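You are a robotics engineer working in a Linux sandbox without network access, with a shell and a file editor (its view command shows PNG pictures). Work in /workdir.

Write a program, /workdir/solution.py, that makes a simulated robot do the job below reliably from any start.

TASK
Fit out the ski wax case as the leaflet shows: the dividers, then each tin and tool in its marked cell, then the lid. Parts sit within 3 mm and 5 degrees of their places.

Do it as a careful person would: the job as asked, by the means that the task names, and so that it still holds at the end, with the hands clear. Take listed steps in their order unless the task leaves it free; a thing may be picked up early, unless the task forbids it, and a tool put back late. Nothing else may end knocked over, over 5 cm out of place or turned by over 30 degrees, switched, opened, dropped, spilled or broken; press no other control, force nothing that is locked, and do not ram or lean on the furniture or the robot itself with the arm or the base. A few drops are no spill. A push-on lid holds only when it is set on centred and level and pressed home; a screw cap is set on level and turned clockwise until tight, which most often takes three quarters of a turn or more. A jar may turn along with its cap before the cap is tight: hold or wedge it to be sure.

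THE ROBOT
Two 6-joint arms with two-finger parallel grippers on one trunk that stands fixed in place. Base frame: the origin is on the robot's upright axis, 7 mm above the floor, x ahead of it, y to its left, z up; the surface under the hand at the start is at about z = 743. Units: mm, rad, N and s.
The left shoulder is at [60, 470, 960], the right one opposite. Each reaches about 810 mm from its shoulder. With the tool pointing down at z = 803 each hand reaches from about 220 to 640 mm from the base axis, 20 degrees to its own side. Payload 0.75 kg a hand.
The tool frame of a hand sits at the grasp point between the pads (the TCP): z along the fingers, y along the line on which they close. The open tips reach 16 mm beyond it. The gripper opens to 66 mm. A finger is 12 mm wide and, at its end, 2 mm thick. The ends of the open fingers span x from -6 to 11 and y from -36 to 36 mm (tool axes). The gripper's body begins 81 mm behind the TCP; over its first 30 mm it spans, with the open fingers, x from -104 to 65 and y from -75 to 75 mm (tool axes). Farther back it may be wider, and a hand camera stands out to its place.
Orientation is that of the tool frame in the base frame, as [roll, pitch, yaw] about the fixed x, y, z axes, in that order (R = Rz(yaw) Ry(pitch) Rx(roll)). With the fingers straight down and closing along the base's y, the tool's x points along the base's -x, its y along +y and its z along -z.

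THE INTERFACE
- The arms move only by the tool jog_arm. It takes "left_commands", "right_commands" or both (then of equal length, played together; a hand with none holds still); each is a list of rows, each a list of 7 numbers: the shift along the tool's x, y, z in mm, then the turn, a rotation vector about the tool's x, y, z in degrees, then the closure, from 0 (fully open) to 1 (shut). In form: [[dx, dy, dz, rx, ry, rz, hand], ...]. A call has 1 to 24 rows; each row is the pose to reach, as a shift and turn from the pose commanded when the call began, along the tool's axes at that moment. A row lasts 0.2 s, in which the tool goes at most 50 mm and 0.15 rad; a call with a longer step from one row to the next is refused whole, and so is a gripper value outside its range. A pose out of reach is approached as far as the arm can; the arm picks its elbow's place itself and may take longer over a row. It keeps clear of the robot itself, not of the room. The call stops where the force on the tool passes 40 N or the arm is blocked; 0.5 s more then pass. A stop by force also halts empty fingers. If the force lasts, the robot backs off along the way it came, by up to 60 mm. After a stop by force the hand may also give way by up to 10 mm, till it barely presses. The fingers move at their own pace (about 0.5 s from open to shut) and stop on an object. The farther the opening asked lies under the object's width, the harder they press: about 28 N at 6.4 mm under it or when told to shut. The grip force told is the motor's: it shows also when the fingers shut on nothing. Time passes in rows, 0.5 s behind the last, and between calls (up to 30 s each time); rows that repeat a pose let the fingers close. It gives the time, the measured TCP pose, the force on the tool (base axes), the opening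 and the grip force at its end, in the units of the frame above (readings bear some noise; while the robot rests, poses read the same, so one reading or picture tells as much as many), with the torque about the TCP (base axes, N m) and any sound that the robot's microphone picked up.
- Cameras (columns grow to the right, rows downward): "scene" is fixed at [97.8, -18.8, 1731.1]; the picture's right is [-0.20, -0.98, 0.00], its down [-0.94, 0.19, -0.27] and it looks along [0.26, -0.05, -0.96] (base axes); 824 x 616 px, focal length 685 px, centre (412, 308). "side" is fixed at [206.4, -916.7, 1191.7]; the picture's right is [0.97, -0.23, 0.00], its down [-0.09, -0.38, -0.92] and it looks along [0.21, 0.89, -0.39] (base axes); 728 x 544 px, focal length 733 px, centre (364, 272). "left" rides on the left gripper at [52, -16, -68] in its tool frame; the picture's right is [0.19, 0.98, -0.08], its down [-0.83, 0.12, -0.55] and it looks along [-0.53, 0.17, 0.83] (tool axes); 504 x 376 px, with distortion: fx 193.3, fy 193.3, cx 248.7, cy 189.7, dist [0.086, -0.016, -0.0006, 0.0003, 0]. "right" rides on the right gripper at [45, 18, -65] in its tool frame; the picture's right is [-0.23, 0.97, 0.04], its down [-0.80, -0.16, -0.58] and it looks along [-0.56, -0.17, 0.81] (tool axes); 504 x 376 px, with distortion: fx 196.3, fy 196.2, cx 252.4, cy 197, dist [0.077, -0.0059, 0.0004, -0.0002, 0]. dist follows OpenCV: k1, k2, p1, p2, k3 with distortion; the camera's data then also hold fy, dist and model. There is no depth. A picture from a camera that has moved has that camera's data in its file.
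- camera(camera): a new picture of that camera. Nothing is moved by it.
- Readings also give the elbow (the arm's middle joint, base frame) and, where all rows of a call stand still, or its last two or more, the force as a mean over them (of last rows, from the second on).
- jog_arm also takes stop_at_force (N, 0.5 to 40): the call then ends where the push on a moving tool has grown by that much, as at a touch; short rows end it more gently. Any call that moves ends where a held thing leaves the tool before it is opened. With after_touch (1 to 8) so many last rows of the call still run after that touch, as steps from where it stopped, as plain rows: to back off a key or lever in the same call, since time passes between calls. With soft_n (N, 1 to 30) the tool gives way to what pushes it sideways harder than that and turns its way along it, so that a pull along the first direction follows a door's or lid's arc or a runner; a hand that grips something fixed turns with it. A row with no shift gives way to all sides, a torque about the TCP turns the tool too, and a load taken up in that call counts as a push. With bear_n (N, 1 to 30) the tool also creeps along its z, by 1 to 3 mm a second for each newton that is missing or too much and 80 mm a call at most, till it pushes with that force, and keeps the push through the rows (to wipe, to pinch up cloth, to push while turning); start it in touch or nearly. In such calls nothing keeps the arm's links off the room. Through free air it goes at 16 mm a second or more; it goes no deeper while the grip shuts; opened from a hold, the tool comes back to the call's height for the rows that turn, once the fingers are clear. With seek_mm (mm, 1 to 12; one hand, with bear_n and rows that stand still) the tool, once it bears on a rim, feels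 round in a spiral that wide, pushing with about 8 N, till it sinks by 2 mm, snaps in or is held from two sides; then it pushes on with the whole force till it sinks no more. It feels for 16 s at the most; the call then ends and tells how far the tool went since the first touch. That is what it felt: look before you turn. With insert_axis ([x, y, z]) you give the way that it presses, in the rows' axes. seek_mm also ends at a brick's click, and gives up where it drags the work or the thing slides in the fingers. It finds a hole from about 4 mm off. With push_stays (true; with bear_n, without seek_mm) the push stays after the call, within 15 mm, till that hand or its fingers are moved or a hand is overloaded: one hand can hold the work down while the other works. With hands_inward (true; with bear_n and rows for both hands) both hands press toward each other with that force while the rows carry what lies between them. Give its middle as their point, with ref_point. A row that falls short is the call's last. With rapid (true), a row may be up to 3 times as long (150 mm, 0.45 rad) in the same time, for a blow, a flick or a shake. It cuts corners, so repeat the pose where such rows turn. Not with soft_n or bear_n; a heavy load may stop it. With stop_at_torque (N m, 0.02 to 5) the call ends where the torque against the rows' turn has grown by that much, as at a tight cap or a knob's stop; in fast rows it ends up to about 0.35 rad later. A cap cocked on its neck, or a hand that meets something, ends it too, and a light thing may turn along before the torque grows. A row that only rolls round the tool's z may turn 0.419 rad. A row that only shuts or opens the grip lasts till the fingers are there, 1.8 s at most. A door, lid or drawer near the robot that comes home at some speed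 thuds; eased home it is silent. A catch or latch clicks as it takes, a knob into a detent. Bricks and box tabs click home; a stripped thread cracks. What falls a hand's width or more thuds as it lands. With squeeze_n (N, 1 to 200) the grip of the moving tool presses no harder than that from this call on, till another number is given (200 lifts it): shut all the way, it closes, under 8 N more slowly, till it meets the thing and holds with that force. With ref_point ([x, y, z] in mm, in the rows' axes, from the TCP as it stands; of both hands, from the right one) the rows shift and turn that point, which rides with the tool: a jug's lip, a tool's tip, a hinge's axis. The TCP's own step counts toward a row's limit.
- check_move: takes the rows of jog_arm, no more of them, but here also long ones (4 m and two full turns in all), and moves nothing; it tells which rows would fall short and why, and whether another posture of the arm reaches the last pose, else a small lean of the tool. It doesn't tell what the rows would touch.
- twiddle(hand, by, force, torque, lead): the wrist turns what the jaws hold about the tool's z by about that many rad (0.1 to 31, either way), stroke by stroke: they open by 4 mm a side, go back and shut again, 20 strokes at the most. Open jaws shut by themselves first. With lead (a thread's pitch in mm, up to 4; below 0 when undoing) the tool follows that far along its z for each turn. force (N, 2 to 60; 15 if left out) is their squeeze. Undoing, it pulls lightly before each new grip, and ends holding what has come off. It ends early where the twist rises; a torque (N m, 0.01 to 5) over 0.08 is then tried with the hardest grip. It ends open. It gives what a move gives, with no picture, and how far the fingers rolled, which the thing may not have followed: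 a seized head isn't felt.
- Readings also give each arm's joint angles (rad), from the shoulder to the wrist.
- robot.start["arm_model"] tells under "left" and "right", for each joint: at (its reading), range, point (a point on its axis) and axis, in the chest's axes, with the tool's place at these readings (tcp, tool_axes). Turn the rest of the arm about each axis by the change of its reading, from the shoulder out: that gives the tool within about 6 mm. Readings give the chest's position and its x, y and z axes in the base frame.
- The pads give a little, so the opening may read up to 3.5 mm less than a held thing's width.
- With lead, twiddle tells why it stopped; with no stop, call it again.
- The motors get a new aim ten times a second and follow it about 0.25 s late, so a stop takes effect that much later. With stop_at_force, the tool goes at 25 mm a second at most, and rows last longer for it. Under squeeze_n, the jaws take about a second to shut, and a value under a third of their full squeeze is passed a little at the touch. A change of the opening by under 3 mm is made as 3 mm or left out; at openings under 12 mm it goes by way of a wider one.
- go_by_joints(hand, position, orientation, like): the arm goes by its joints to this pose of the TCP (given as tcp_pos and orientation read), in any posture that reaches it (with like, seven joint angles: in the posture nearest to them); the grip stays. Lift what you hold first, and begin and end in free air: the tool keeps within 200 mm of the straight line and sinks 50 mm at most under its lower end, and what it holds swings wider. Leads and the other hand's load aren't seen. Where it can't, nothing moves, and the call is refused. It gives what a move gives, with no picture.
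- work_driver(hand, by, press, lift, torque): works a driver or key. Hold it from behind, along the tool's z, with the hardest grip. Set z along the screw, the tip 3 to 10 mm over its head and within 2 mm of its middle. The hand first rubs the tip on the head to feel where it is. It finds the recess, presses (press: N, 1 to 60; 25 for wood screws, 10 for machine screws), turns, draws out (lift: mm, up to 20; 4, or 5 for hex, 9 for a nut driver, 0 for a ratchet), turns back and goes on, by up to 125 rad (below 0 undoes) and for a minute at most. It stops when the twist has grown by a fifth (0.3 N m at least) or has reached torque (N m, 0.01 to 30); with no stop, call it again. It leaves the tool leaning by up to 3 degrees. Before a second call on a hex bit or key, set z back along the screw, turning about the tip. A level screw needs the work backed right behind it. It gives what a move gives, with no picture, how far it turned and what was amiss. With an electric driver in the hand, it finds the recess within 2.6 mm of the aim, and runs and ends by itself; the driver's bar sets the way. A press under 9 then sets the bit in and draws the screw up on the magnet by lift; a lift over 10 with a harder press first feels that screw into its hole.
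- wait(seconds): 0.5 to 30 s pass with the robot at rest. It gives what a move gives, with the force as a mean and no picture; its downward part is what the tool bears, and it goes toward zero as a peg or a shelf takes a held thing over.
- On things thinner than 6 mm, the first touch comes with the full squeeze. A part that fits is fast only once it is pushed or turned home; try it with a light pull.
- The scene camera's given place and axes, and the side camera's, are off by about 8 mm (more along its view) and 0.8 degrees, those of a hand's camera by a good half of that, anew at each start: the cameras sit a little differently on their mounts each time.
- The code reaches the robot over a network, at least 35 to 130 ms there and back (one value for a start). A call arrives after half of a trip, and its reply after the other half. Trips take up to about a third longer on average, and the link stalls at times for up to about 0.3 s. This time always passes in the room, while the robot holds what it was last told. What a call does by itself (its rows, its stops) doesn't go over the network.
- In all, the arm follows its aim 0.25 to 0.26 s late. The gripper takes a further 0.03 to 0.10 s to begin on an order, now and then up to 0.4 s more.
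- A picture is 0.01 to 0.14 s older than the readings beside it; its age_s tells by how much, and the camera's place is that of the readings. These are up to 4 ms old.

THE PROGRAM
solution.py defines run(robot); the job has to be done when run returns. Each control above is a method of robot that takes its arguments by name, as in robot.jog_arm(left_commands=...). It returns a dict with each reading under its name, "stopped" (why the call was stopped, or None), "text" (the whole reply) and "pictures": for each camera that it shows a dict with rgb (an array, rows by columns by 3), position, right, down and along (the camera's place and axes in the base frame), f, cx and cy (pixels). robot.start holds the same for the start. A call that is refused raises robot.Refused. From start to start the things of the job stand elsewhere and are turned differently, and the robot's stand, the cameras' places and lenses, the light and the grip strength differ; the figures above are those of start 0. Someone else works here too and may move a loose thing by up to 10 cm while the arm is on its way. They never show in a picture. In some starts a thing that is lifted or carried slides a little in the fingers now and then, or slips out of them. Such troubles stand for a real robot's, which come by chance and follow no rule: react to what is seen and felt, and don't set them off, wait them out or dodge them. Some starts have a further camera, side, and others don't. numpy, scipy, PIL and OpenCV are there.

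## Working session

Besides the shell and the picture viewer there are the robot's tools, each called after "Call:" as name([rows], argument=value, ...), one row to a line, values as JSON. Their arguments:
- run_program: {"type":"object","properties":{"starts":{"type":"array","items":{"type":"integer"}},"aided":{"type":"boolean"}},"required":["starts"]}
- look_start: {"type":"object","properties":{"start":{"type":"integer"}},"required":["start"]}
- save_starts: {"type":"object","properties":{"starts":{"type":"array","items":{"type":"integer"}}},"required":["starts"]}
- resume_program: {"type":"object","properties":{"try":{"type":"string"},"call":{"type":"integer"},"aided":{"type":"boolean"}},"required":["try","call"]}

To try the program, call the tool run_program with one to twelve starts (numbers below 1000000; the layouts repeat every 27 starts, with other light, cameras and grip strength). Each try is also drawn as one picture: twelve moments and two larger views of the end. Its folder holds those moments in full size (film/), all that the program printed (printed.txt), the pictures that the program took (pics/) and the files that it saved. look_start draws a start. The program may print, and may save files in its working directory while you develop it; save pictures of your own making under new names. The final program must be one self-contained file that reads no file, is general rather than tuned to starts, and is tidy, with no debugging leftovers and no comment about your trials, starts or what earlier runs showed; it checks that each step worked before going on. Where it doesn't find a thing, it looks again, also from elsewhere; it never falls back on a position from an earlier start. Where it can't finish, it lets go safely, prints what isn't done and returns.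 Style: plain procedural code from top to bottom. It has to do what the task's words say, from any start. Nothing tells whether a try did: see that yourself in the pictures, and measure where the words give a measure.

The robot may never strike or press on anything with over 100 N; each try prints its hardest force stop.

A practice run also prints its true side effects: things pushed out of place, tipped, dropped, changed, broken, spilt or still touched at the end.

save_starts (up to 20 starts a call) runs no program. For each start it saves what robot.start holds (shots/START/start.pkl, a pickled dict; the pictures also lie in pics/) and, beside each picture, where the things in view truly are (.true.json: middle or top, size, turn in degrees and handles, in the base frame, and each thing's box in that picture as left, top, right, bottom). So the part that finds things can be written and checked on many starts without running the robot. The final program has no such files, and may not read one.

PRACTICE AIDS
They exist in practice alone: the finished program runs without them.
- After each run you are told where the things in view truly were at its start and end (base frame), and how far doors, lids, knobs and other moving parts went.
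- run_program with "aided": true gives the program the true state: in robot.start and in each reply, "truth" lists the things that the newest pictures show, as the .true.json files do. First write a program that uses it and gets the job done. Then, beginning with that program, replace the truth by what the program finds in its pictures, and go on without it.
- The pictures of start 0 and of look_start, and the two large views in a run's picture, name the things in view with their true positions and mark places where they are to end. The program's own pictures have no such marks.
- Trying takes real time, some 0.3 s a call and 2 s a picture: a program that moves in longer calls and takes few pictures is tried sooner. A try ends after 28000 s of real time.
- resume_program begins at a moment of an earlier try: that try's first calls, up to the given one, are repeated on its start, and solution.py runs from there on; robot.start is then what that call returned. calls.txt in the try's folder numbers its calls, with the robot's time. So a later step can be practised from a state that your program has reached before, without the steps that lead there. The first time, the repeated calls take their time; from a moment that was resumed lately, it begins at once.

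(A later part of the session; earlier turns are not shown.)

```bash
cd /workdir && cat src/g_work.py
```

```text
# ---------------------------------------------------------------- picking and placing

def refine(job, views, thing):
    """Refines a loose part's pose, and which way round it is, from close views. False if the last doesn't show it."""
    others, guesses, kind, upright = others_than(job, thing), [], thing['kind'], abs(thing['T'][2, 2]) > .7
    lean = .12 if kind == 'flask' or thing['lifted'] or not upright else .006
    spin = 0 if kind == 'tin' and upright else .6 / thing['shape']['half'].max()
    for angle in (0, np.pi) if kind == 'long' or not upright and kind not in ('tin', 'cork') else (0,):
        guess = dict(thing, T=thing['T'] @ turn('xyz'[abs(thing['T'][2, :3]).argmax()], angle))
        for spread in (4, 1.5):
            guess['T'] = fit(views, guess, others, [spread, spread, 1.5 + 15 * lean, lean, lean, spin * spread])
        guesses.append(guess)
    best = max(guesses, key=lambda guess: edge_match(views, guess, others) + .3 * colour_match(views, guess, others)[0])
    best['T'] = fit(views[-1:], best, others, [1.2, 1.2, .8, .003, .003, spin])
    edges, (colour, share) = edge_match(views[-1:], best, others), colour_match(views[-1:], best, others)
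    note('  refine', thing['name'], edges, colour, share, best['T'][:3, 3] - thing['T'][:3, 3], lowest(best))  #DBG
    found = edges > (.3 if kind in DIVIDERS else .42) and colour > .5 and share > .1
    if found:
        thing['T'] = best['T']
    return found


def tell_ends(job, thing):
    """Looks at both ends of a fallen tin, and takes the one with the stronger print for its top."""
    views = [view for end in (1, -1) for view in glance(job, thing['T'][:3, 3], (45, 58), end * thing['T'][:3, 2])]
    if views:
        refine(job, views, thing)
    contrasts = []
    for end in (1, -1):
        points = apply(thing['T'], grid(*[np.linspace(-8, 8, 11)] * 2, [end * (thing['shape']['half'][2] + .3)]))
        found = []
        for view in views:
            seen = in_sight(view, points, others_than(job, thing))
            if seen.mean() > .7 and end * thing['T'][:3, 2] @ unit(view['T'][:3, 3] - points[0]) > .25:
                rgb = sample(cv2.GaussianBlur(view['rgb'], (0, 0), .6), project(view, points[seen]))
                dark, light = np.percentile(rgb, [5, 95], axis=0)
                found.append((light - dark).max() / (light.max() + 20))
        contrasts.append(max(found, default=.15))
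    if contrasts[1] > contrasts[0]:
        thing['T'] = thing['T'] @ turn('x', np.pi)
    snap(job, 'ends ' + thing['name'], views, contrasts)  #DBG


def approach(job, plan):
    """Brings the open fingers round the thing, looking at it on the way. False if it isn't there or can't be reached."""
    arm, thing, views = plan['arm'], plan['thing'], []
    park(job, other_arm(job, arm))
    job['worker'], thing['T'], arm['opening'] = arm, plan['start'], OPEN
    T = thing['T'] @ plan['grasp']
    for height, back in ((HOVER + 15, 35), (HOVER - 20, 0)):
        travel(job, arm, shift(*back * unit(T[:2, 0]), height) @ T)
        views.append(hand_view(job, arm))
    found = refine(job, views, thing)
    for other in others_than(job, thing)[:-1]:
        if not other['seated'] and depth_outside(other['shape'], apply(inv(other['T']), T[:3, 3])) < 50:
            refine(job, views, other)
    snap(job, 'pick ' + thing['name'], views, found)  #DBG
    if not found:
        job['vain look'] = views[-1:]
    elif norm((thing['T'] - seat(job, thing))[:3, 3]) < 4:
        check_seat(job, views, thing)
    T = thing['T'] @ plan['grasp']
    tightness, opening = finger_room(job, thing, T, plan['width'])
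    in_reach = tightness < np.inf and joint_room(joints_for(arm, T)) > -.05 and T[:3, 1] @ tool_pose(arm)[:3, 1] > .8
    if not found or not in_reach or thing['seated']:
        return False
    over = apply(thing['T'], thing['shape']['corners'])[:, 2].max() - apply(T, FINGER)[:, 2].min()
    arm['opening'] = opening
    move(job, arm, shift(z=over + 10 + abs(T[2, 1]) * opening / 2) @ T, 6, within=2)
    views.append(hand_view(job, arm))
    found = refine(job, views, thing)
    snap(job, 'last look', views[-1:], found)  #DBG
    T = thing['T'] @ plan['grasp']
    return found and move(job, arm, T, 4, within=1.5) and norm(tool_pose(arm)[:3, 3] - T[:3, 3]) < 4


def pick(job, plan):
    """Grips the thing and lifts it. False if the hand comes up empty."""
    arm, thing = plan['arm'], plan['thing']
    if approach(job, plan):
        opening = arm['opening']
        set_fingers(job, arm, 0)
        slid = untwist(inv(tool_pose(arm)) @ thing['T'] @ plan['grasp'])
        note('  gripped', arm['width'], plan['width'], slid)  #DBG
        if min(plan['width'], 33) - 4 < arm['width'] < plan['width'] + 3:
            arm.update(held=thing, hold=twist(slid * [1, 0, 1, 0, 1, 0]) @ inv(plan['grasp']), origin=thing['T'], misses=0)
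            thing['lifted'] = True
            work_loose(job, arm)
        else:
            set_fingers(job, arm, opening)
    rise(job, arm, HOVER + (plan['start'] @ plan['grasp'])[2, 3])
    return still_held(arm)


def rise(job, arm, z):
    T = tool_pose(arm)
    move(job, arm, shift(z=max(z - T[2, 3], 0)) @ T, 15)


def work_loose(job, arm):
    """Lifts the held thing a little; a divider that sticks in its stands is twisted to and fro."""
    T = tool_pose(arm)
    move(job, arm, shift(z=14) @ T, 5)
    for angle in (.04, .07, .1):
        if tool_pose(arm)[2, 3] < T[2, 3] + 10 and still_held(arm) and arm['held']['kind'] in DIVIDERS:
            note('  stuck', tool_pose(arm)[2, 3] - T[2, 3], arm['force'])  #DBG
            poses = [nudged(T, [0, 0, 16, 0, 0, angle * np.sin(k * np.pi / 3)]) for k in range(1, 13)]
            follow(job, arm, joints_for(arm, np.array(poses)))


def still_held(arm):
    if arm['held'] and arm['width'] < (2.5 if arm['held']['kind'] in DIVIDERS else 8):
        note('LOST', arm['held']['name'], arm['held']['T'][:3, 3])  #DBG
        arm['held'] = None
    return arm['held'] is not None


def track_held(job, arm, views):
    """Measures how the thing lies between the pads, where it may have slid, swung, or been squeezed square."""
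    thing, pad = arm['held'], tool_pose(arm) @ PAD
    others, spin = others_than(job, thing), .02 if thing['kind'] in ('flask', 'lid') else .004
    skew = np.cross(arm['hold'][:3, 1], Y) * np.sign(arm['hold'][1, 1]) * (thing['kind'] in ('cork', 'brush'))
    slack = norm(skew) / 2 * (norm(skew) > .05) + .06 * (thing['kind'] == 'lid')

    def trial(turning, spread):
        guess = dict(thing, T=pad @ twist([0, 0, 0, *turning]) @ inv(pad) @ thing['T'])
        spreads = [spread, .4 + 8 * slack, spread, .004 + slack / 3, spread / 50, spin + slack / 3]
        guess['T'] = fit(views, guess, others, spreads, pad[:3, :3])
        return edge_match(views, guess, others) - .0035 * spread ** 2, guess['T']

    shares = (0, .5, 1) if norm(skew) > .05 else (0,)
    trials = [trial(share * skew, spread) for share in shares for spread in (.5, 4)]
    if max(value for value, _ in trials) < .55:
        trials += [trial(swing * Y + skew, 7) for swing in (-.6, -.3, 0, .3, .6)]
    value, T = max(trials, key=lambda entry: entry[0])
    note('  held', [t[0] for t in trials], untwist(inv(pad) @ T @ inv(thing['T']) @ pad) * [1, 1, 1, 57, 57, 57], arm['width'])  #DBG
    thing['T'], arm['hold'] = T, inv(tool_pose(arm)) @ T


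def watch(job, arm, thing):
    """Views from both hands, by which the case's pose is brought up to date. None if they don't show it near there."""
    (case, others), is_lid = filled_case(job), thing['kind'] == 'lid'
    views = [hand_view(job, one) for one in (arm, other_arm(job, arm)) if not one['parked']]
    if is_lid and (lowest(thing) < RIM * job['scale'] - 4 or len(views) < 2):
        return views
    for spread, view in itertools.product((2, 9), views[is_lid:]):
        T = fit([view], case, others, [spread, spread, 0, 0, 0, spread / 160])
        value, moved = edge_match([view], dict(case, T=T), others), norm((T - case['T'])[:3, 3]) > 2.5
        note('  track_case', view is views[0], value, untwist(inv(case['T']) @ T) * [1, 1, 1, 57, 57, 57])  #DBG
        if value > .4 + .1 * moved + .1 * (view is views[0]):
            if view is views[is_lid] or moved:
                move_case(job, T)
                case['T'] = T
            break
    else:
        snap(job, 'no case', views)  #DBG
        return None
    for view in views[1:]:
        T = fit([view], case, others, [1, 1, 1, .004, .004, .004])
        note('  side', edge_match([view], dict(case, T=T), others), untwist(inv(case['T']) @ T) * [1, 1, 1, 57, 57, 57])  #DBG
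        view['T'] = case['T'] @ inv(T) @ view['T']
    return views


def height_over(thing, goal):
    """How far the thing's highest-standing corner is above its place."""
    return apply(thing['T'] - goal, thing['shape']['corners'])[:, 2].max()


def sink(job, arm, goal, height, sway=0.0, step=2.5):
    """Takes the held thing steadily to a height over the goal, swaying it so that it finds its way."""
    if still_held(arm):
        start = arm['held']['T'][2, 3] - goal[2, 3]
        k = np.arange(24 if sway else min(int(abs(start - height) / step) + 2, 24))
        path = shift(sway * np.sin(.82 * k), sway * np.sin(.55 * k), np.linspace(start, height, len(k) + 1)[1:]) @ goal
        follow(job, arm, joints_for(arm, path @ inv(arm['hold'])))
    return still_held(arm)


def line_up(job, arm, goal, height):
    """Comes down to a height over the goal until the held thing arrives true. Gives the aim that brought it there."""
    thing, aim = arm['held'], goal
    for _ in range(5):
        sink(job, arm, aim, height + 9)
        sink(job, arm, aim, height, step=1)
        miss = untwist(inv(goal) @ thing['T']) * [1, 1, 0, 0, 0, 1]
        note('   line_up', untwist(inv(goal) @ thing['T']) * [1, 1, 1, 57, 57, 57])  #DBG
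        if max(abs(miss[0]), abs(miss[1]) + abs(miss[5]) * thing['shape']['half'][0]) < .6:
            break
        aim = aim @ twist(-.5 * miss / max(norm(miss), 1))
    return aim


def insert(job, arm, cell):
    """Lowers the held thing into its place stage by stage, backing up and swaying it where it catches."""
    thing, depth = arm['held'], (RIM - FLOOR) * job['scale']
    close_fit, aim, sway = thing['kind'] in CLOSE_FITS, HOVER, 0
    for _ in range(20):
        views = still_held(arm) and watch(job, arm, thing)
        if not views:
            break
        track_held(job, arm, views)
        goal = job['case']['T'] @ cell
        height = height_over(thing, goal)
        snap(job, 'insert ' + thing['name'], views, aim, sway)  #DBG
        note('  stage', aim, height, untwist(inv(goal) @ thing['T']) * [1, 1, 1, 57, 57, 57], arm['force'])  #DBG
        if aim < 0 and height < (7 if aim < -15 else 1.5):
            return True
        if aim < depth and height > max(aim + 4, 1.5):
            sway += .5
            sink(job, arm, goal, height + 4)
        elif aim > 0 and height < depth - 5:
            sway = 0
        if sway > 2.5 or joint_room(joints_for(arm, goal @ inv(arm['hold']))) < -.05:
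            note('GIVEUP', sway, joints_for(arm, goal @ inv(arm['hold'])))  #DBG
            break
        if aim == HOVER:
            aim = depth + 11
        elif height > depth - 5:
            aim = min(height, depth) - 6.5
            if close_fit and still_held(arm) and height_over(thing, goal) > depth:
                goal = line_up(job, arm, goal, depth + 2)
        else:
            aim = height - 12 if height > 14 and close_fit else -3 - min(14 * sway, 14) * (aim < 0)
        sink(job, arm, goal, aim, max(sway - .5, 0), 1 if close_fit else 2.5)
    return False


def let_go(job, arm, opening):
    arm['held'] = None
    send(job, arm, [arm['q'] + friction(arm['q'])[0]])
    set_fingers(job, arm, max(opening, arm['width'] + 5))
    T = tool_pose(arm)
    move(job, arm, shift(z=25) @ T, 5)
    move(job, arm, shift(z=HOVER) @ T, 20)
    set_fingers(job, arm, OPEN)


def check_seat(job, views, thing):
    """Marks the thing as seated if the views show it down in its place, and near enough to the middle of it."""
    others = others_than(job, thing)
    place = min(seat(job, thing) @ symmetries(thing), key=lambda T: norm(untwist(inv(T) @ thing['T'])[3:]))
    play = dict(long=.5, short=.5, lid=3).get(thing['kind'], 1.2)
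    home = dict(thing, T=fit(views, dict(thing, T=place), others, [play, play, .4, .004, .004, play / 80]))
    loose = dict(thing, T=fit(views, thing, others, [3, 3, 4, .06, .06, .03]))
    values = [edge_match(views, guess, others) for guess in (home, loose)]
    off = untwist(inv(place) @ loose['T'])
    down = values[0] > values[1] - .1 or norm(off[:3]) < 2.8 and norm(off[3:5]) < 4 * DEG
    centred = norm((home['T'] - place)[:2, 3]) < 2.4 + .15 * thing['setbacks'] or thing['kind'] in CLOSE_FITS
    thing['seated'] = colour_match(views, home, others)[0] > .6 and values[0] > .4 and down and centred
    thing['T'] = (home if thing['seated'] else loose)['T']
    snap(job, 'placed ' + thing['name'], views, thing['seated'], values, off * [1, 1, 1, 57, 57, 57], norm((home['T'] - place)[:2, 3]), colour_match(views, home, others)[0])  #DBG


def put_in(job, plan):
    """Takes the held thing to its seat and lets it go there; if it won't go in, lifts it clear again."""
    arm, thing, cell = plan['arm'], plan['thing'], inv(job['case']['T']) @ plan['goal']
    over = shift(z=HOVER - 20 * (thing['kind'] in DIVIDERS)) @ plan['goal'] @ inv(arm['hold'])
    travel(job, arm, over)
    if not still_held(arm):
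        return
    stand_by(job, arm, plan['goal'])
    if insert(job, arm, cell):
        let_go(job, arm, plan['release'])
        views = watch(job, arm, thing)
        if views:
            check_seat(job, views, thing)
    elif still_held(arm):
        arm['misses'] += 1
        sink(job, arm, level(thing['T'], thing['T'][2, 3]), 25)
        rise(job, arm, over[2, 3])


def put_down(job, plan):
    """Sets the held thing down on a free spot, unless that is out of reach as the thing now lies in the hand."""
    arm = plan['arm']
    for _ in range(2):
        travel(job, arm, shift(z=HOVER) @ plan['goal'] @ inv(arm['hold']))
        if not still_held(arm):
            return
        track_held(job, arm, [hand_view(job, arm)])
        snap(job, 'down ' + plan['thing']['name'], [hand_view(job, arm)])  #DBG
        T = plan['goal'] @ inv(arm['hold'])
        if joint_room(joints_for(arm, T)) < -.1 or finger_room(job, plan['thing'], T, arm['width'], [1])[0] == np.inf:
            return
    sink(job, arm, plan['goal'], 8, step=10)
    sink(job, arm, plan['goal'], -3)
    let_go(job, arm, plan['release'])


# ---------------------------------------------------------------- the job

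def choose_carry(job, view, things):
    """The next carry: straight to a seat if that is easy, else by way of a free spot, else of what is in the way."""
    plans, arm = [], job['worker']
    if arm['held'] and arm['misses'] > 1:
        return plan_carry(job, arm['held'], free_stops(job, view, arm['held']))
    for thing in things:
        plans.append(plan_carry(job, thing, [seat(job, thing)]))
        if plans[-1] and plans[-1]['cost'] < 6:
            return plans[-1]
    plans += [plan_carry(job, thing, [seat(job, thing)], free_stops(job, view, thing)) for thing in things]
    if any(plans):
        return min(filter(None, plans), key=lambda plan: plan['cost'])
    if arm['held']:
        return plan_carry(job, arm['held'], free_stops(job, view, arm['held']))
    pairs = [(thing, other) for thing in things for other in others_than(job, thing)[:-1] if not other['seated']]
    for thing, other in sorted(pairs, key=lambda pair: norm((pair[0]['T'] - pair[1]['T'])[:3, 3])):
        if norm((thing['T'] - other['T'])[:3, 3]) < 170:
            stops = [T for T in free_stops(job, view, other) if norm((thing['T'] - T)[:3, 3]) > 170]
            plan = plan_carry(job, other, stops)
            if plan:
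                return plan
    return None


def fit_out(job):
    """Carries one thing after another until all are seated, or the next one can't be."""
    while not all(thing['seated'] for thing in job['parts']):
        view, held = look_over(job), job['worker']['held']
        step = min(thing['step'] for thing in job['parts'] if not thing['seated'])
        due = [held] if held else [thing for thing in job['parts'] if thing['step'] == step and not thing['seated']]
        due = sorted((thing for thing in due if thing['setbacks'] < 12), key=lambda thing: thing['setbacks'] // 3)
        if not due:
            return
        if not held:
            look_closer(job, view, max(due, key=lambda thing: thing['match']))
            for thing in due:
                if thing['kind'] == 'tin' and thing['T'] is not None and thing['T'][2, 2] < .7:
                    tell_ends(job, thing)
        plan = choose_carry(job, view, [thing for thing in due if thing['T'] is not None])
        note('PLAN', plan and [plan['thing']['name'], plan['arm']['name'], plan['cost'], 2 - over_case(job, plan['goal']), plan['release'], np.arccos(-plan['grasp'][2, 2]) / DEG, np.arcsin(plan['grasp'][2, 1]) / DEG, (plan['grasp'] @ PAD)[:3, 3]])  #DBG
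        if plan and (held or pick(job, plan)):
            (put_in if over_case(job, plan['goal']) else put_down)(job, plan)
        for thing in due:
            if not plan or plan['thing'] is thing or plan['thing']['step'] != step:
                thing['setbacks'] += 1 if plan else 4


def finish(job):
    """Sets down what is still in a hand, and takes both hands clear."""
    arm = job['worker']
    for _ in range(3):
        if still_held(arm):
            thing = arm['held']
            stops = free_stops(job, look_over(job), thing)
            if arm['held']:
                put_down(job, plan_carry(job, thing, stops) or dict(arm=arm, thing=thing, goal=arm['origin'], release=0))
    park_both(job)


def new_job(robot):
    start = robot.start
    arms = [make_arm(start, 'left', 1), make_arm(start, 'right', -1)]
    parts = [dict(zip(('step', 'name', 'kind', 'colour', 'cell'), part),
                  T=None, match=0, seated=False, lifted=False, setbacks=0) for part in PARTS]
    job = dict(robot=robot, arms=arms, worker=arms[0], parts=parts, **{kind: dict(kind=kind) for kind in FIXTURES},
               case=dict(name='case', kind='case', colour='walnut', seated=False))
    job['trunk']['T'] = shift(z=SHOULDER_HEIGHT - 310)
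    set_scale(job, .96)
    take_readings(job, start)
    return job


def run(robot):
    job = new_job(robot)
    for arm in job['arms']:
        arm['command'] = arm['q']
        arm['parked'] = go_by_joints(job, arm, parked_joints(arm))
    if any(calibrate(job) for _ in range(3)):
        fit_out(job)
        finish(job)
    else:
        print('The case was not found.')
    missing = [thing['name'] for thing in job['parts'] if not thing['seated']]
    print('Not in place: ' + ', '.join(missing) + '.' if missing else 'The case is fitted out and closed.')
```

```bash
cd /workdir && cat build.py dev/ed.py dev/lib.py dev/lg.py dev/sm.py dev/score.py; ls dev runs
```

```text
import glob,sys
s=''.join(open(f).read() for f in sorted(glob.glob('/workdir/src/[a-y]_*.py')))
if 'final' in sys.argv: s=''.join(l for l in s.splitlines(True) if '#DBG' not in l)
else: s+=open('/workdir/dev/hooks.py').read()
open('/workdir/solution.py','w').write(s);compile(s,'s','exec');print(s.count('\n'),'lines')
import symtable,builtins,re
body=s.split('# ---- development hooks')[0]
top=symtable.symtable(body,'s','exec');G={x.get_name() for x in top.get_symbols() if x.is_assigned() or x.is_imported()}
def walk(t):
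    for x in t.get_symbols():
        n=x.get_name()
        if x.is_global() and n not in G and not hasattr(builtins,n) and (n not in('note','snap') or 'final' in sys.argv): print('UNDEFINED',t.get_name(),n)
        if x.is_local() and n in G and re.search(r'\ndef %s\('%n,body): print('SHADOW',t.get_name(),n)
    for c in t.get_children(): walk(c)
for c in top.get_children(): walk(c)
for n in G:
    if len(re.findall(r'\b%s\b'%n,''.join(l for l in body.splitlines(True) if '#DBG' not in l)))<2 and n!='run': print('UNUSED',n)
import glob
def F(k): return glob.glob(f'/workdir/src/{k}_*.py')[0]
def sub(k,a,b):
    s=open(F(k)).read();assert s.count(a)==1,(k,s.count(a),a);open(F(k),'w').write(s.replace(a,b))
def put(code,after=None):
    """replace (or insert after function `after`) top-level functions"""
    import re
    for fn in re.split(r'\n\n\n(?=def )',code.strip('\n')):
        name=fn[4:fn.index('(')]
        for key,ins in ((name,0),(after,1)):
            hit=[f for f in glob.glob('/workdir/src/*.py') if f'\ndef {key}(' in open(f).read()]
            if hit: break
        s=open(hit[0]).read();a=s.index(f'\ndef {key}(')+1;m=re.search(r'\n\n\n(?=\S)|\n*\Z',s[a:]);b=a+m.start()
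        open(hit[0],'w').write(s[:b]+'\n\n\n'+fn+s[b:] if ins else s[:a]+fn+s[b:]);after=name
def drop(*names):
    import re
    for key in names:
        f=[f for f in glob.glob('/workdir/src/*.py') if f'\ndef {key}(' in open(f).read()][0]
        s=open(f).read();a=s.index(f'\ndef {key}(')+1;m=re.search(r'\n\n\n(?=\S)|\n*\Z',s[a:]);open(f,'w').write(s[:a]+s[a+m.end():])
import glob,sys,time
from common import *
for f in sorted(glob.glob('/workdir/src/[a-y]_*.py')): exec(compile(open(f).read(),f,'exec'))
np.set_printoptions(suppress=True,precision=3,linewidth=200)
def draw(view,things,sc=2,crop=None,col=(0,255,255)):
    im=cv2.resize(view['rgb'].astype('u1'),None,fx=sc,fy=sc,interpolation=cv2.INTER_CUBIC)
    for t in things:
        _,px,n,_=visible_edges(view,t,[o for o in things if o is not t])
        for p,m in zip((px+.5)*sc-.5,n):
            d=m[::-1]*[1,-1]*1.5;cv2.line(im,((p-d)*16).astype(int),((p+d)*16).astype(int),t.get('col',col),1,cv2.LINE_AA,4)
    if crop is not None:
        c=(project(view,np.array(crop[0],float))*sc).astype(int);w,h=crop[1:];im=np.pad(im,((h,h),(w,w),(0,0)));c=np.clip(c,0,[im.shape[1]-2*w,im.shape[0]-2*h]);im=im[c[1]+h//2:c[1]+h//2+h,c[0]+w//2:c[0]+w//2+w]
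    return im
def loadpic(f):
    c=json.load(open(f[:-3]+'json'));c['rgb']=cv2.imread(f)[...,::-1].copy();return c
TN={'long divider':'long divider','short divider':'short divider','brush':'black ski brush','cork':'waxing cork','flask':'orange cleaner flask','lid':'wax case lid','case':'ski wax case','board':'green project board',**{c+' tin':c+' wax tin' for c in TIN_CELLS}}
def loadjob(s):
    job,v,hv=pickle.load(open(f"/workdir/dev/job{s}.pkl","rb"));upg(job)
    for w in hv+[v]: w['rgb']=w['rgb'].astype('f')
    return job,v,hv
def trueposes(job,tr):
    tt=lambda t:shift(*t['centre'])@turn('z',t['yaw']*DEG)
    A=job['case']['T']@inv(tt([t for t in tr if t['name']=='ski wax case'][0]))
    return {n:[(A@tt(t),t['tilt']) for t in tr if t['name']==m] for n,m in TN.items()}
def setup_true(s):
    job,v,hv=loadjob(s);P=trueposes(job,truth(s))
    for p in job['parts']: p['T'],p['tilt']=P[p['name']].pop()
    al=job['parts']+[job['case'],job['board']]
    for p in job['parts']:
        p['T0']=p['T'];p['T']=fit(hv+[v],p,[o for o in al if o is not p],[2,2,.3,.002,.002,.02])
    return job,v,hv
def _f(a):
    if isinstance(a,(float,np.floating)): return '%.2f'%a
    if isinstance(a,np.ndarray) and a.ndim==1: return '['+' '.join('%.1f'%x for x in a)+']'
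    if isinstance(a,(list,tuple)): return '('+' '.join(map(_f,a))+')'
    return str(a)
def note(*a): print(*map(_f,a))
def snap(*a): pass
def loadsnap(run,n):
    job,tag,V,tr=pickle.load(open(glob.glob(f'/workdir/runs/*{run}')[-1]+f'/snap{n:03d}.pkl','rb'));upg(job);job["truth"]=tr
    for v in V: v['rgb']=cv2.imdecode(v['rgb'],1).astype('f');v['free']=cv2.imdecode(v['free'],0)
    return job,tag,V
def upg(job):
    if 'stands' not in job:
        job['stands']=dict(kind='stands',T=job['board']['T']@shift(*np.multiply([-235,-52.5,8.5],job['scale'])))
        job['leaflet']['T']=job['leaflet']['T']@shift(z=-13)
    job.setdefault('trunk',dict(kind='trunk',T=shift(z=-105)))
    if not job.get('worker'): job['worker']=job['arms'][0]
    for p in job['parts']: p.setdefault('setbacks',0)
    set_scale(job,job['scale'])
def why(job,th):
    G,w,gc=grasps(job,th)
    for nm,T in (('start',th['T']),('seat',seat(job,th))):
        tools=(T@symmetries(th))[:,None]@G
        for arm in job['arms']:
            c=posture_cost(arm,tools);idx=np.argwhere(c<np.inf);best=None
            for s,k in idx:
                pts,m=hand_points(w[k]+6);P=apply(tools[s,k],pts)
                r={o.get('name',o['kind']):(depth_outside(o['shape'],apply(inv(o['T']),P))-m).min() for o in others_than(job,th)+[job['board'],job['stands'],job['leaflet'],job['trunk'],dict(th,T=T,name='self')]}
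                n=min(r,key=r.get)
                if not best or r[n]>best[0]: best=(r[n],n,np.arccos(-G[k][2,2])/DEG,(G[k]@PAD)[:3,3],c[s,k])
            note('   ',th['name'],nm,arm['name'],len(idx),best)
# lg.py 014_5 22 29 [pattern-to-drop] : compact log between snaps
import sys,re
on=False;drop=sys.argv[4] if len(sys.argv)>4 else 'side|move |aim_cam|find_case'
o=''
for l in open('/workdir/runs/%s/log.txt'%sys.argv[1].replace('_','_start')):
    if l[0]=='#':
        n=int(l.split()[0][1:])
        if n>int(sys.argv[3]): break
        on=n>=int(sys.argv[2])
    if on and not re.search(drop,l):
        l=l.strip().replace('-0.0 ','0 ').replace('0.0 ','0 ').replace(' 0 0 0 ',' ').replace('track_case','tc').replace('True','T').replace('False','F').replace('line_up','lu').replace(' divider','')
        l=re.sub(r'(?<![\d])0\.','.',l);l=re.sub(r' c\d+ t\d+','',l)
        o+=l+('\n' if l.startswith(('stage','PLAN')) or l[0]=='#' and 'insert' not in l else ' ')
print(o)
# sm.py RUN : one line per start: part(arm,cost,carries) with retries etc.
import sys,glob,re
for d in sorted(glob.glob(f'/workdir/runs/{sys.argv[1]}_start*'),key=lambda d:int(d.split('start')[1])):
    o=[]
    for l in open(d+'/log.txt'):
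        w=l.split()
        if l.startswith('calibrated'): o.append('cal%s/%s'%(w[2],w[-1]))
        elif l.startswith('PLAN'):
            m=re.match(r'PLAN \((\w+).*?(left|right) (\S+) (\d+)',l)
            o.append(' NOPLAN' if not m else ' %s%s%s'%(m[1][:3],'*'*(int(m[4])-1),'(%.0f)'%float(m[3]) if float(m[3])>9 else ''))
        elif l[0]=='#':
            if w[3]=='insert' and float(w[-1])>0: o.append('~')
            elif w[3] in('pick','last') and w[-1]=='False': o.append('?'+w[0])
            elif w[3]=='placed' and 'False' in l: o.append('!UNSEATED'+w[0])
            elif w[3]=='no': o.append('!NOCASE'+w[0])
            elif w[3]=='survey' and re.search(r'[( ]0[ )]',l): o.append(' MISSING'+w[0])
        elif w and w[0] in('LOST','STOPPED','SOUND','REFUSED','Traceback','stuck') or l[:2].isupper() and w[0] not in('END','TEXT'): o.append('<'+w[0]+'>')
        elif w and w[0]=='held':
            v=[float(x) for x in re.search(r'\[(.*?)\]',l)[1].split()]
            if max(map(abs,v[:3]))>3 or max(map(abs,v[3:]))>4: o.append('{%.0f,%.0f,%.0f°}'%(v[0],v[2],max(v[3:],key=abs)))
        elif l.startswith('END'): o.append(' | %ds %dmin'%(float(w[2]),float(w[3])/60))
    print(d.split('start')[1]+':',''.join(o))
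# score.py RUN : true case moves, others' moves, and seat errors before the lid (aided runs)
from lib import *
for d in sorted(glob.glob(f'/workdir/runs/{sys.argv[1]}_start*'),key=lambda d:int(d.split('start')[1])):
    last=None;o=[];err={};L={};mv=[]
    for f in sorted(glob.glob(d+'/snap*.pkl')):
        job,tag,V,tr=pickle.load(open(f,'rb'));c=[t for t in tr or [] if t['name']=='ski wax case']
        for t in tr or []:
            n=t['name'];x=np.array(t['centre'])
            if 'divider' not in n and 'ski wax case'!=n and n in L and norm(x-L[n])>2.5 and not any(TN[p['name']]==n and p['lifted'] for p in job['parts']): mv.append('%s#%s:%.0f/%d°'%(n[:6],f[-7:-4],norm(x-L[n]),t['tilt']))
            L[n]=x
        if not c: continue
        c=c[0];p=np.r_[c['centre'][:2],c['yaw']]
        if last is None: last=p
        if norm(p-last)>2: o.append('#%s %s %s'%(f[-7:-4],tag[:10],(p-last).astype(int)));last=p
        C=shift(*c['centre'])@turn('z',c['yaw']*DEG);k=c['size'][0]/203
        for q in job['parts']:
            if q['seated']:
                e=[apply(inv(C),t['centre'])[:2]-np.multiply(q['cell'],k) for t in tr if t['name']==TN[q['name']]]
                if e and min(map(norm,e))<20: err[q['name'][:3]+str(q['cell'])]=min(e,key=norm)
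    print(d.split('start')[1],'case:',*o,'| moved:',*mv,'\n    ',' '.join('%s%.1f'%(n[:3],norm(e)) for n,e in err.items()))
dev:
Ts.pkl
Ts2.pkl
__pycache__
ba1.py
ba2.py
base0.py
cal1.pkl
cal1.py
cal2.py
cal3.pkl
cal3.py
cams.pkl
col1.py
common.py
e1.py
ed.py
ev1.py
ev1.txt
ev2.py
ev3.py
fin.pkl
fin1.py
hooks.py
job0.pkl
job10.pkl
job14.pkl
job17.pkl
job21.pkl
job25.pkl
job4.pkl
job8.pkl
kin0.py
lg.py
lib.py
mock.py
moved.py
ov.py
ov2.py
ov3.py
prep.py
scan.py
score.py
show.py
sm.py
t.py
t1.py
t2.py
vis0.py

runs:
003_start21
005_start0
006_start0
007_start11
007_start12
007_start19
007_start2
007_start22
007_start9
008_start1
010_start0
010_start10
010_start14
010_start17
010_start21
010_start25
010_start4
010_start8
011_start0
011_start14
012_start0
012_start13
012_start14
012_start17
012_start20
012_start21
012_start25
012_start3
012_start5
012_start8
013_start0
013_start10
013_start13
013_start14
013_start17
013_start21
013_start25
013_start26
013_start5
013_start8
014_start0
014_start13
014_start17
014_start21
014_start5
014_start8
015_start1
015_start10
015_start13
015_start14
015_start2
015_start25
015_start26
015_start3
015_start4
015_start6
015_start7
015_start9
mock_start0
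mock_start44
```

```bash
cd /workdir/dev && python score.py 015; python sm.py 015; cat hooks.py
```

```text
1 case: #017 insert lon [ 0  3 -1] #028 insert sho [-1 -2  1] #036 insert sho [ 2  1 -1] | moved: 
     lon1.0 lon0.5 sho0.7 sho0.3 whi1.6 gre1.3 blu2.8 pur0.7 yel0.8 red1.0 cor0.6 bru0.8 fla1.4 lid1.4
2 case: #018 insert lon [-1  2  0] #027 insert sho [ 1 -2  0] | moved: 
     lon0.5 lon0.5 sho0.9 sho0.2 whi1.1 gre1.1 blu0.9 pur0.9 red0.7 yel0.9 cor1.3 bru0.4 fla0.9 lid1.4
3 case: #019 insert lon [ 2 -3  0] | moved: green #054:54/0° 
     lon0.7 lon1.0 sho1.1 sho0.8 whi0.5 gre1.3 blu1.1 pur0.5 red0.9 yel0.8 cor0.5 bru1.5 fla1.5 lid1.4
4 case: #028 insert sho [2 1 0] #048 insert whi [ 1 -2 -1] #069 insert whi [2 1 0] #079 insert gre [ 1 -4  0] | moved: 
     lon1.1 lon0.3 sho1.3 sho1.1 gre3.0 blu1.6 whi3.1 pur1.6 red1.3 yel2.0 cor0.1 bru2.2
6 case: | moved: 
     lon0.6 lon0.9 sho0.2 sho0.7 whi1.2 gre0.8 blu1.2 pur2.3 red1.1 yel1.3 cor0.7 bru0.7 fla1.1 lid0.0
7 case: | moved: 
     lon1.0 lon0.5 sho1.3 sho0.2 whi1.9 gre0.8 blu0.5 pur2.0 red2.0 yel2.7 cor1.2 bru1.1 fla0.8 lid0.0
9 case: | moved: red wa#023:55/0° 
     lon0.6 lon0.9 sho0.7 sho1.0 whi0.6 gre1.5 blu1.3 pur0.6 red0.7 yel2.2 cor1.4 bru1.2 fla0.4 lid0.0
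10 case: | moved: black #111:66/0° 
     lon0.6 lon0.4 sho0.5 sho0.7 gre2.1 blu1.1 whi0.9 yel2.1 pur2.5 red0.4 cor1.0 bru1.4 fla0.3 lid1.0
13 case: | moved: white #040:59/0° white #041:12/0° 
     lon0.5 lon0.5 sho0.5 sho0.5 whi0.3 gre1.3 blu1.8 pur1.3 red0.0 yel1.2 cor0.3 bru0.7 fla0.2 lid0.0
14 case: #058 insert gre [-13  21   1] | moved: 
     lon0.2 lon0.2 sho0.3 sho0.5 whi1.3 blu1.6 gre1.2 pur0.7 red0.7 yel1.2 cor1.1 bru1.9 fla1.3 lid1.0
25 case: #015 insert lon [3 2 1] #042 insert sho [-2  1  0] #083 insert blu [ 2 -1  0] #111 insert yel [ 2 -3  0] | moved: 
     lon0.6 lon0.9 sho1.4 sho1.3 whi1.6 gre2.4 blu0.7 red2.3 yel1.9 pur1.3 bru0.6 cor1.4 fla1.0 lid1.4
26 case: #082 insert gre [3 0 0] | moved: black #123:54/0° 
     lon1.0 lon0.7 sho0.8 sho1.3 blu1.9 whi2.6 gre2.2 pur2.5 yel1.7 red0.6 cor0.6 bru2.2 fla0.6 lid1.0
1: cal20/0.90 lon{-1,4,-4°} lon lon sho<stuck>{-0,4,12°} sho{-1,3,1°} whi gre blu pur yel red* red?#85 red cor bru fla lid | 1110s 23min
2: cal20/0.78 lon lon~ sho sho whi gre blu pur red yel cor bru!UNSEATED#102 bru!UNSEATED#105 fla lid | 1010s 21min
3: cal20/0.86 lon lon lon sho sho* sho whi gre?#54 gre blu pur red yel cor bru fla lid{-1,4,2°}~ | 1027s 22min
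4: cal19/0.82 lon lon lon sho sho whi~{-4,0,9°}~!UNSEATED#49 whi~~!UNSEATED#59 whi!UNSEATED#62~{0,-4,2°}~!UNSEATED#70 gre~~ blu~ whi pur red yel cor bru NOPLAN NOPLAN NOPLAN | 1016s 23min
6: cal20/0.47 lon lon lon sho sho~ whi gre blu pur red yel* yel cor bru fla lid~ | 1018s 21min
7: cal20/0.71 lon lon lon sho sho* sho sho sho sho sho sho whi gre!UNSEATED#98 gre!UNSEATED#101 blu{-8,16,-2°} pur red{1,-3,-1°} yel cor bru fla lid | 1481s 29min
9: cal18/0.38 lon lon lon sho sho whi gre blu pur red yel cor bru fla lid | 973s 21min
10: cal20/0.93 lon lon lon sho sho gre blu whi* whi yel pur* pur red*(12) red cor{-0,2,-5°} bru?#111 bru fla lid | 1101s 22min
13: cal20/0.43 MISSING#1 lon lon lon sho sho whi?#40 whi MISSING#49 gre blu pur red yel cor bru*(16){2,2,-9°} bru fla lid~~ | 1152s 25min
14: cal20/0.57 lon lon{-0,0,-4°}~~ lon sho sho whi gre{3,-3,-24°}<GIVEUP><SEARCHED> gre{-0,3,16°}{-2,2,6°}<GIVEUP> gre* blu gre pur red yel cor bru fla lid | 1179s 25min
25: cal20/0.84 lon lon* lon{-1,-1,-6°}~~ lon*<stuck>{1,1,-8°} lon sho* sho sho* sho whi gre blu~~!UNSEATED#84 blu!UNSEATED#87 red~ yel~~!UNSEATED#112 yel!UNSEATED#115 pur*(12) pur bru*(13){-0,-0,-4°} bru cor*(20){-4,2,13°} cor~ fla lid | 1440s 30min
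26: cal19/0.67 lon lon lon sho* sho~ sho* sho blu whi gre<STOPPED><LOST> gre{-0,2,7°} pur yel red* red cor bru?#123 bru fla lid | 1300s 27min


# ---- development hooks
import pickle as _pk, time as _tm, traceback as _tb
_SEEN=set();_LOG=open('log.txt','w');_N=[0,0,0.,None,_tm.time()]
def _f(a):
    if isinstance(a,(float,np.floating)): return '%.2f'%a
    if isinstance(a,np.ndarray) and a.ndim==1: return '['+' '.join('%.1f'%x for x in a)+']'
    if isinstance(a,(list,tuple)): return '('+' '.join(map(_f,a))+')'
    return str(a)
def note(*a): print(*map(_f,a),file=_LOG,flush=True)
def snap(job,tag,views,*a):
    _N[0]+=1;note('#%d c%d t%d'%(_N[0],_N[1],_N[2]),tag,*a)
    V=[{**{k:x for k,x in v.items() if k!='novel'},'rgb':cv2.imencode('.png',v['rgb'].astype('u1'))[1],'free':cv2.imencode('.png',v['free'])[1]} for v in views]
    _pk.dump(({k:x for k,x in job.items() if k not in('robot','last scene')},tag,V,_N[3]),open('snap%03d.pkl'%_N[0],'wb'))
class _R:
    def __init__(s,r): s.r=r;s.start=r.start;s.Refused=r.Refused
    def __getattr__(s,n):
        def f(**k):
            _N[1]+=1;r=getattr(s.r,n)(**k);_N[2]=r.get('time',_N[2]);_N[3]=r.get('truth',_N[3])
            if r.get('stopped'): note('STOPPED',n,r['stopped'])
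            for l in r.get('text','').split('\n'):
                if n!='camera' and l.strip() and not l.startswith(('time','left_','right_','chest')) and l[:25] not in _SEEN: note('TEXT',l[:200]);_SEEN.add(l[:25]) if 'sound' not in l and 'short' not in l else 0
            return r
        return f
_run=run
def run(robot):
    try: _run(_R(robot))
    except Exception: note(_tb.format_exc());print('CRASH')
    finally: note('END',_N[1],_N[2],_tm.time()-_N[4],_tm.process_time())
```

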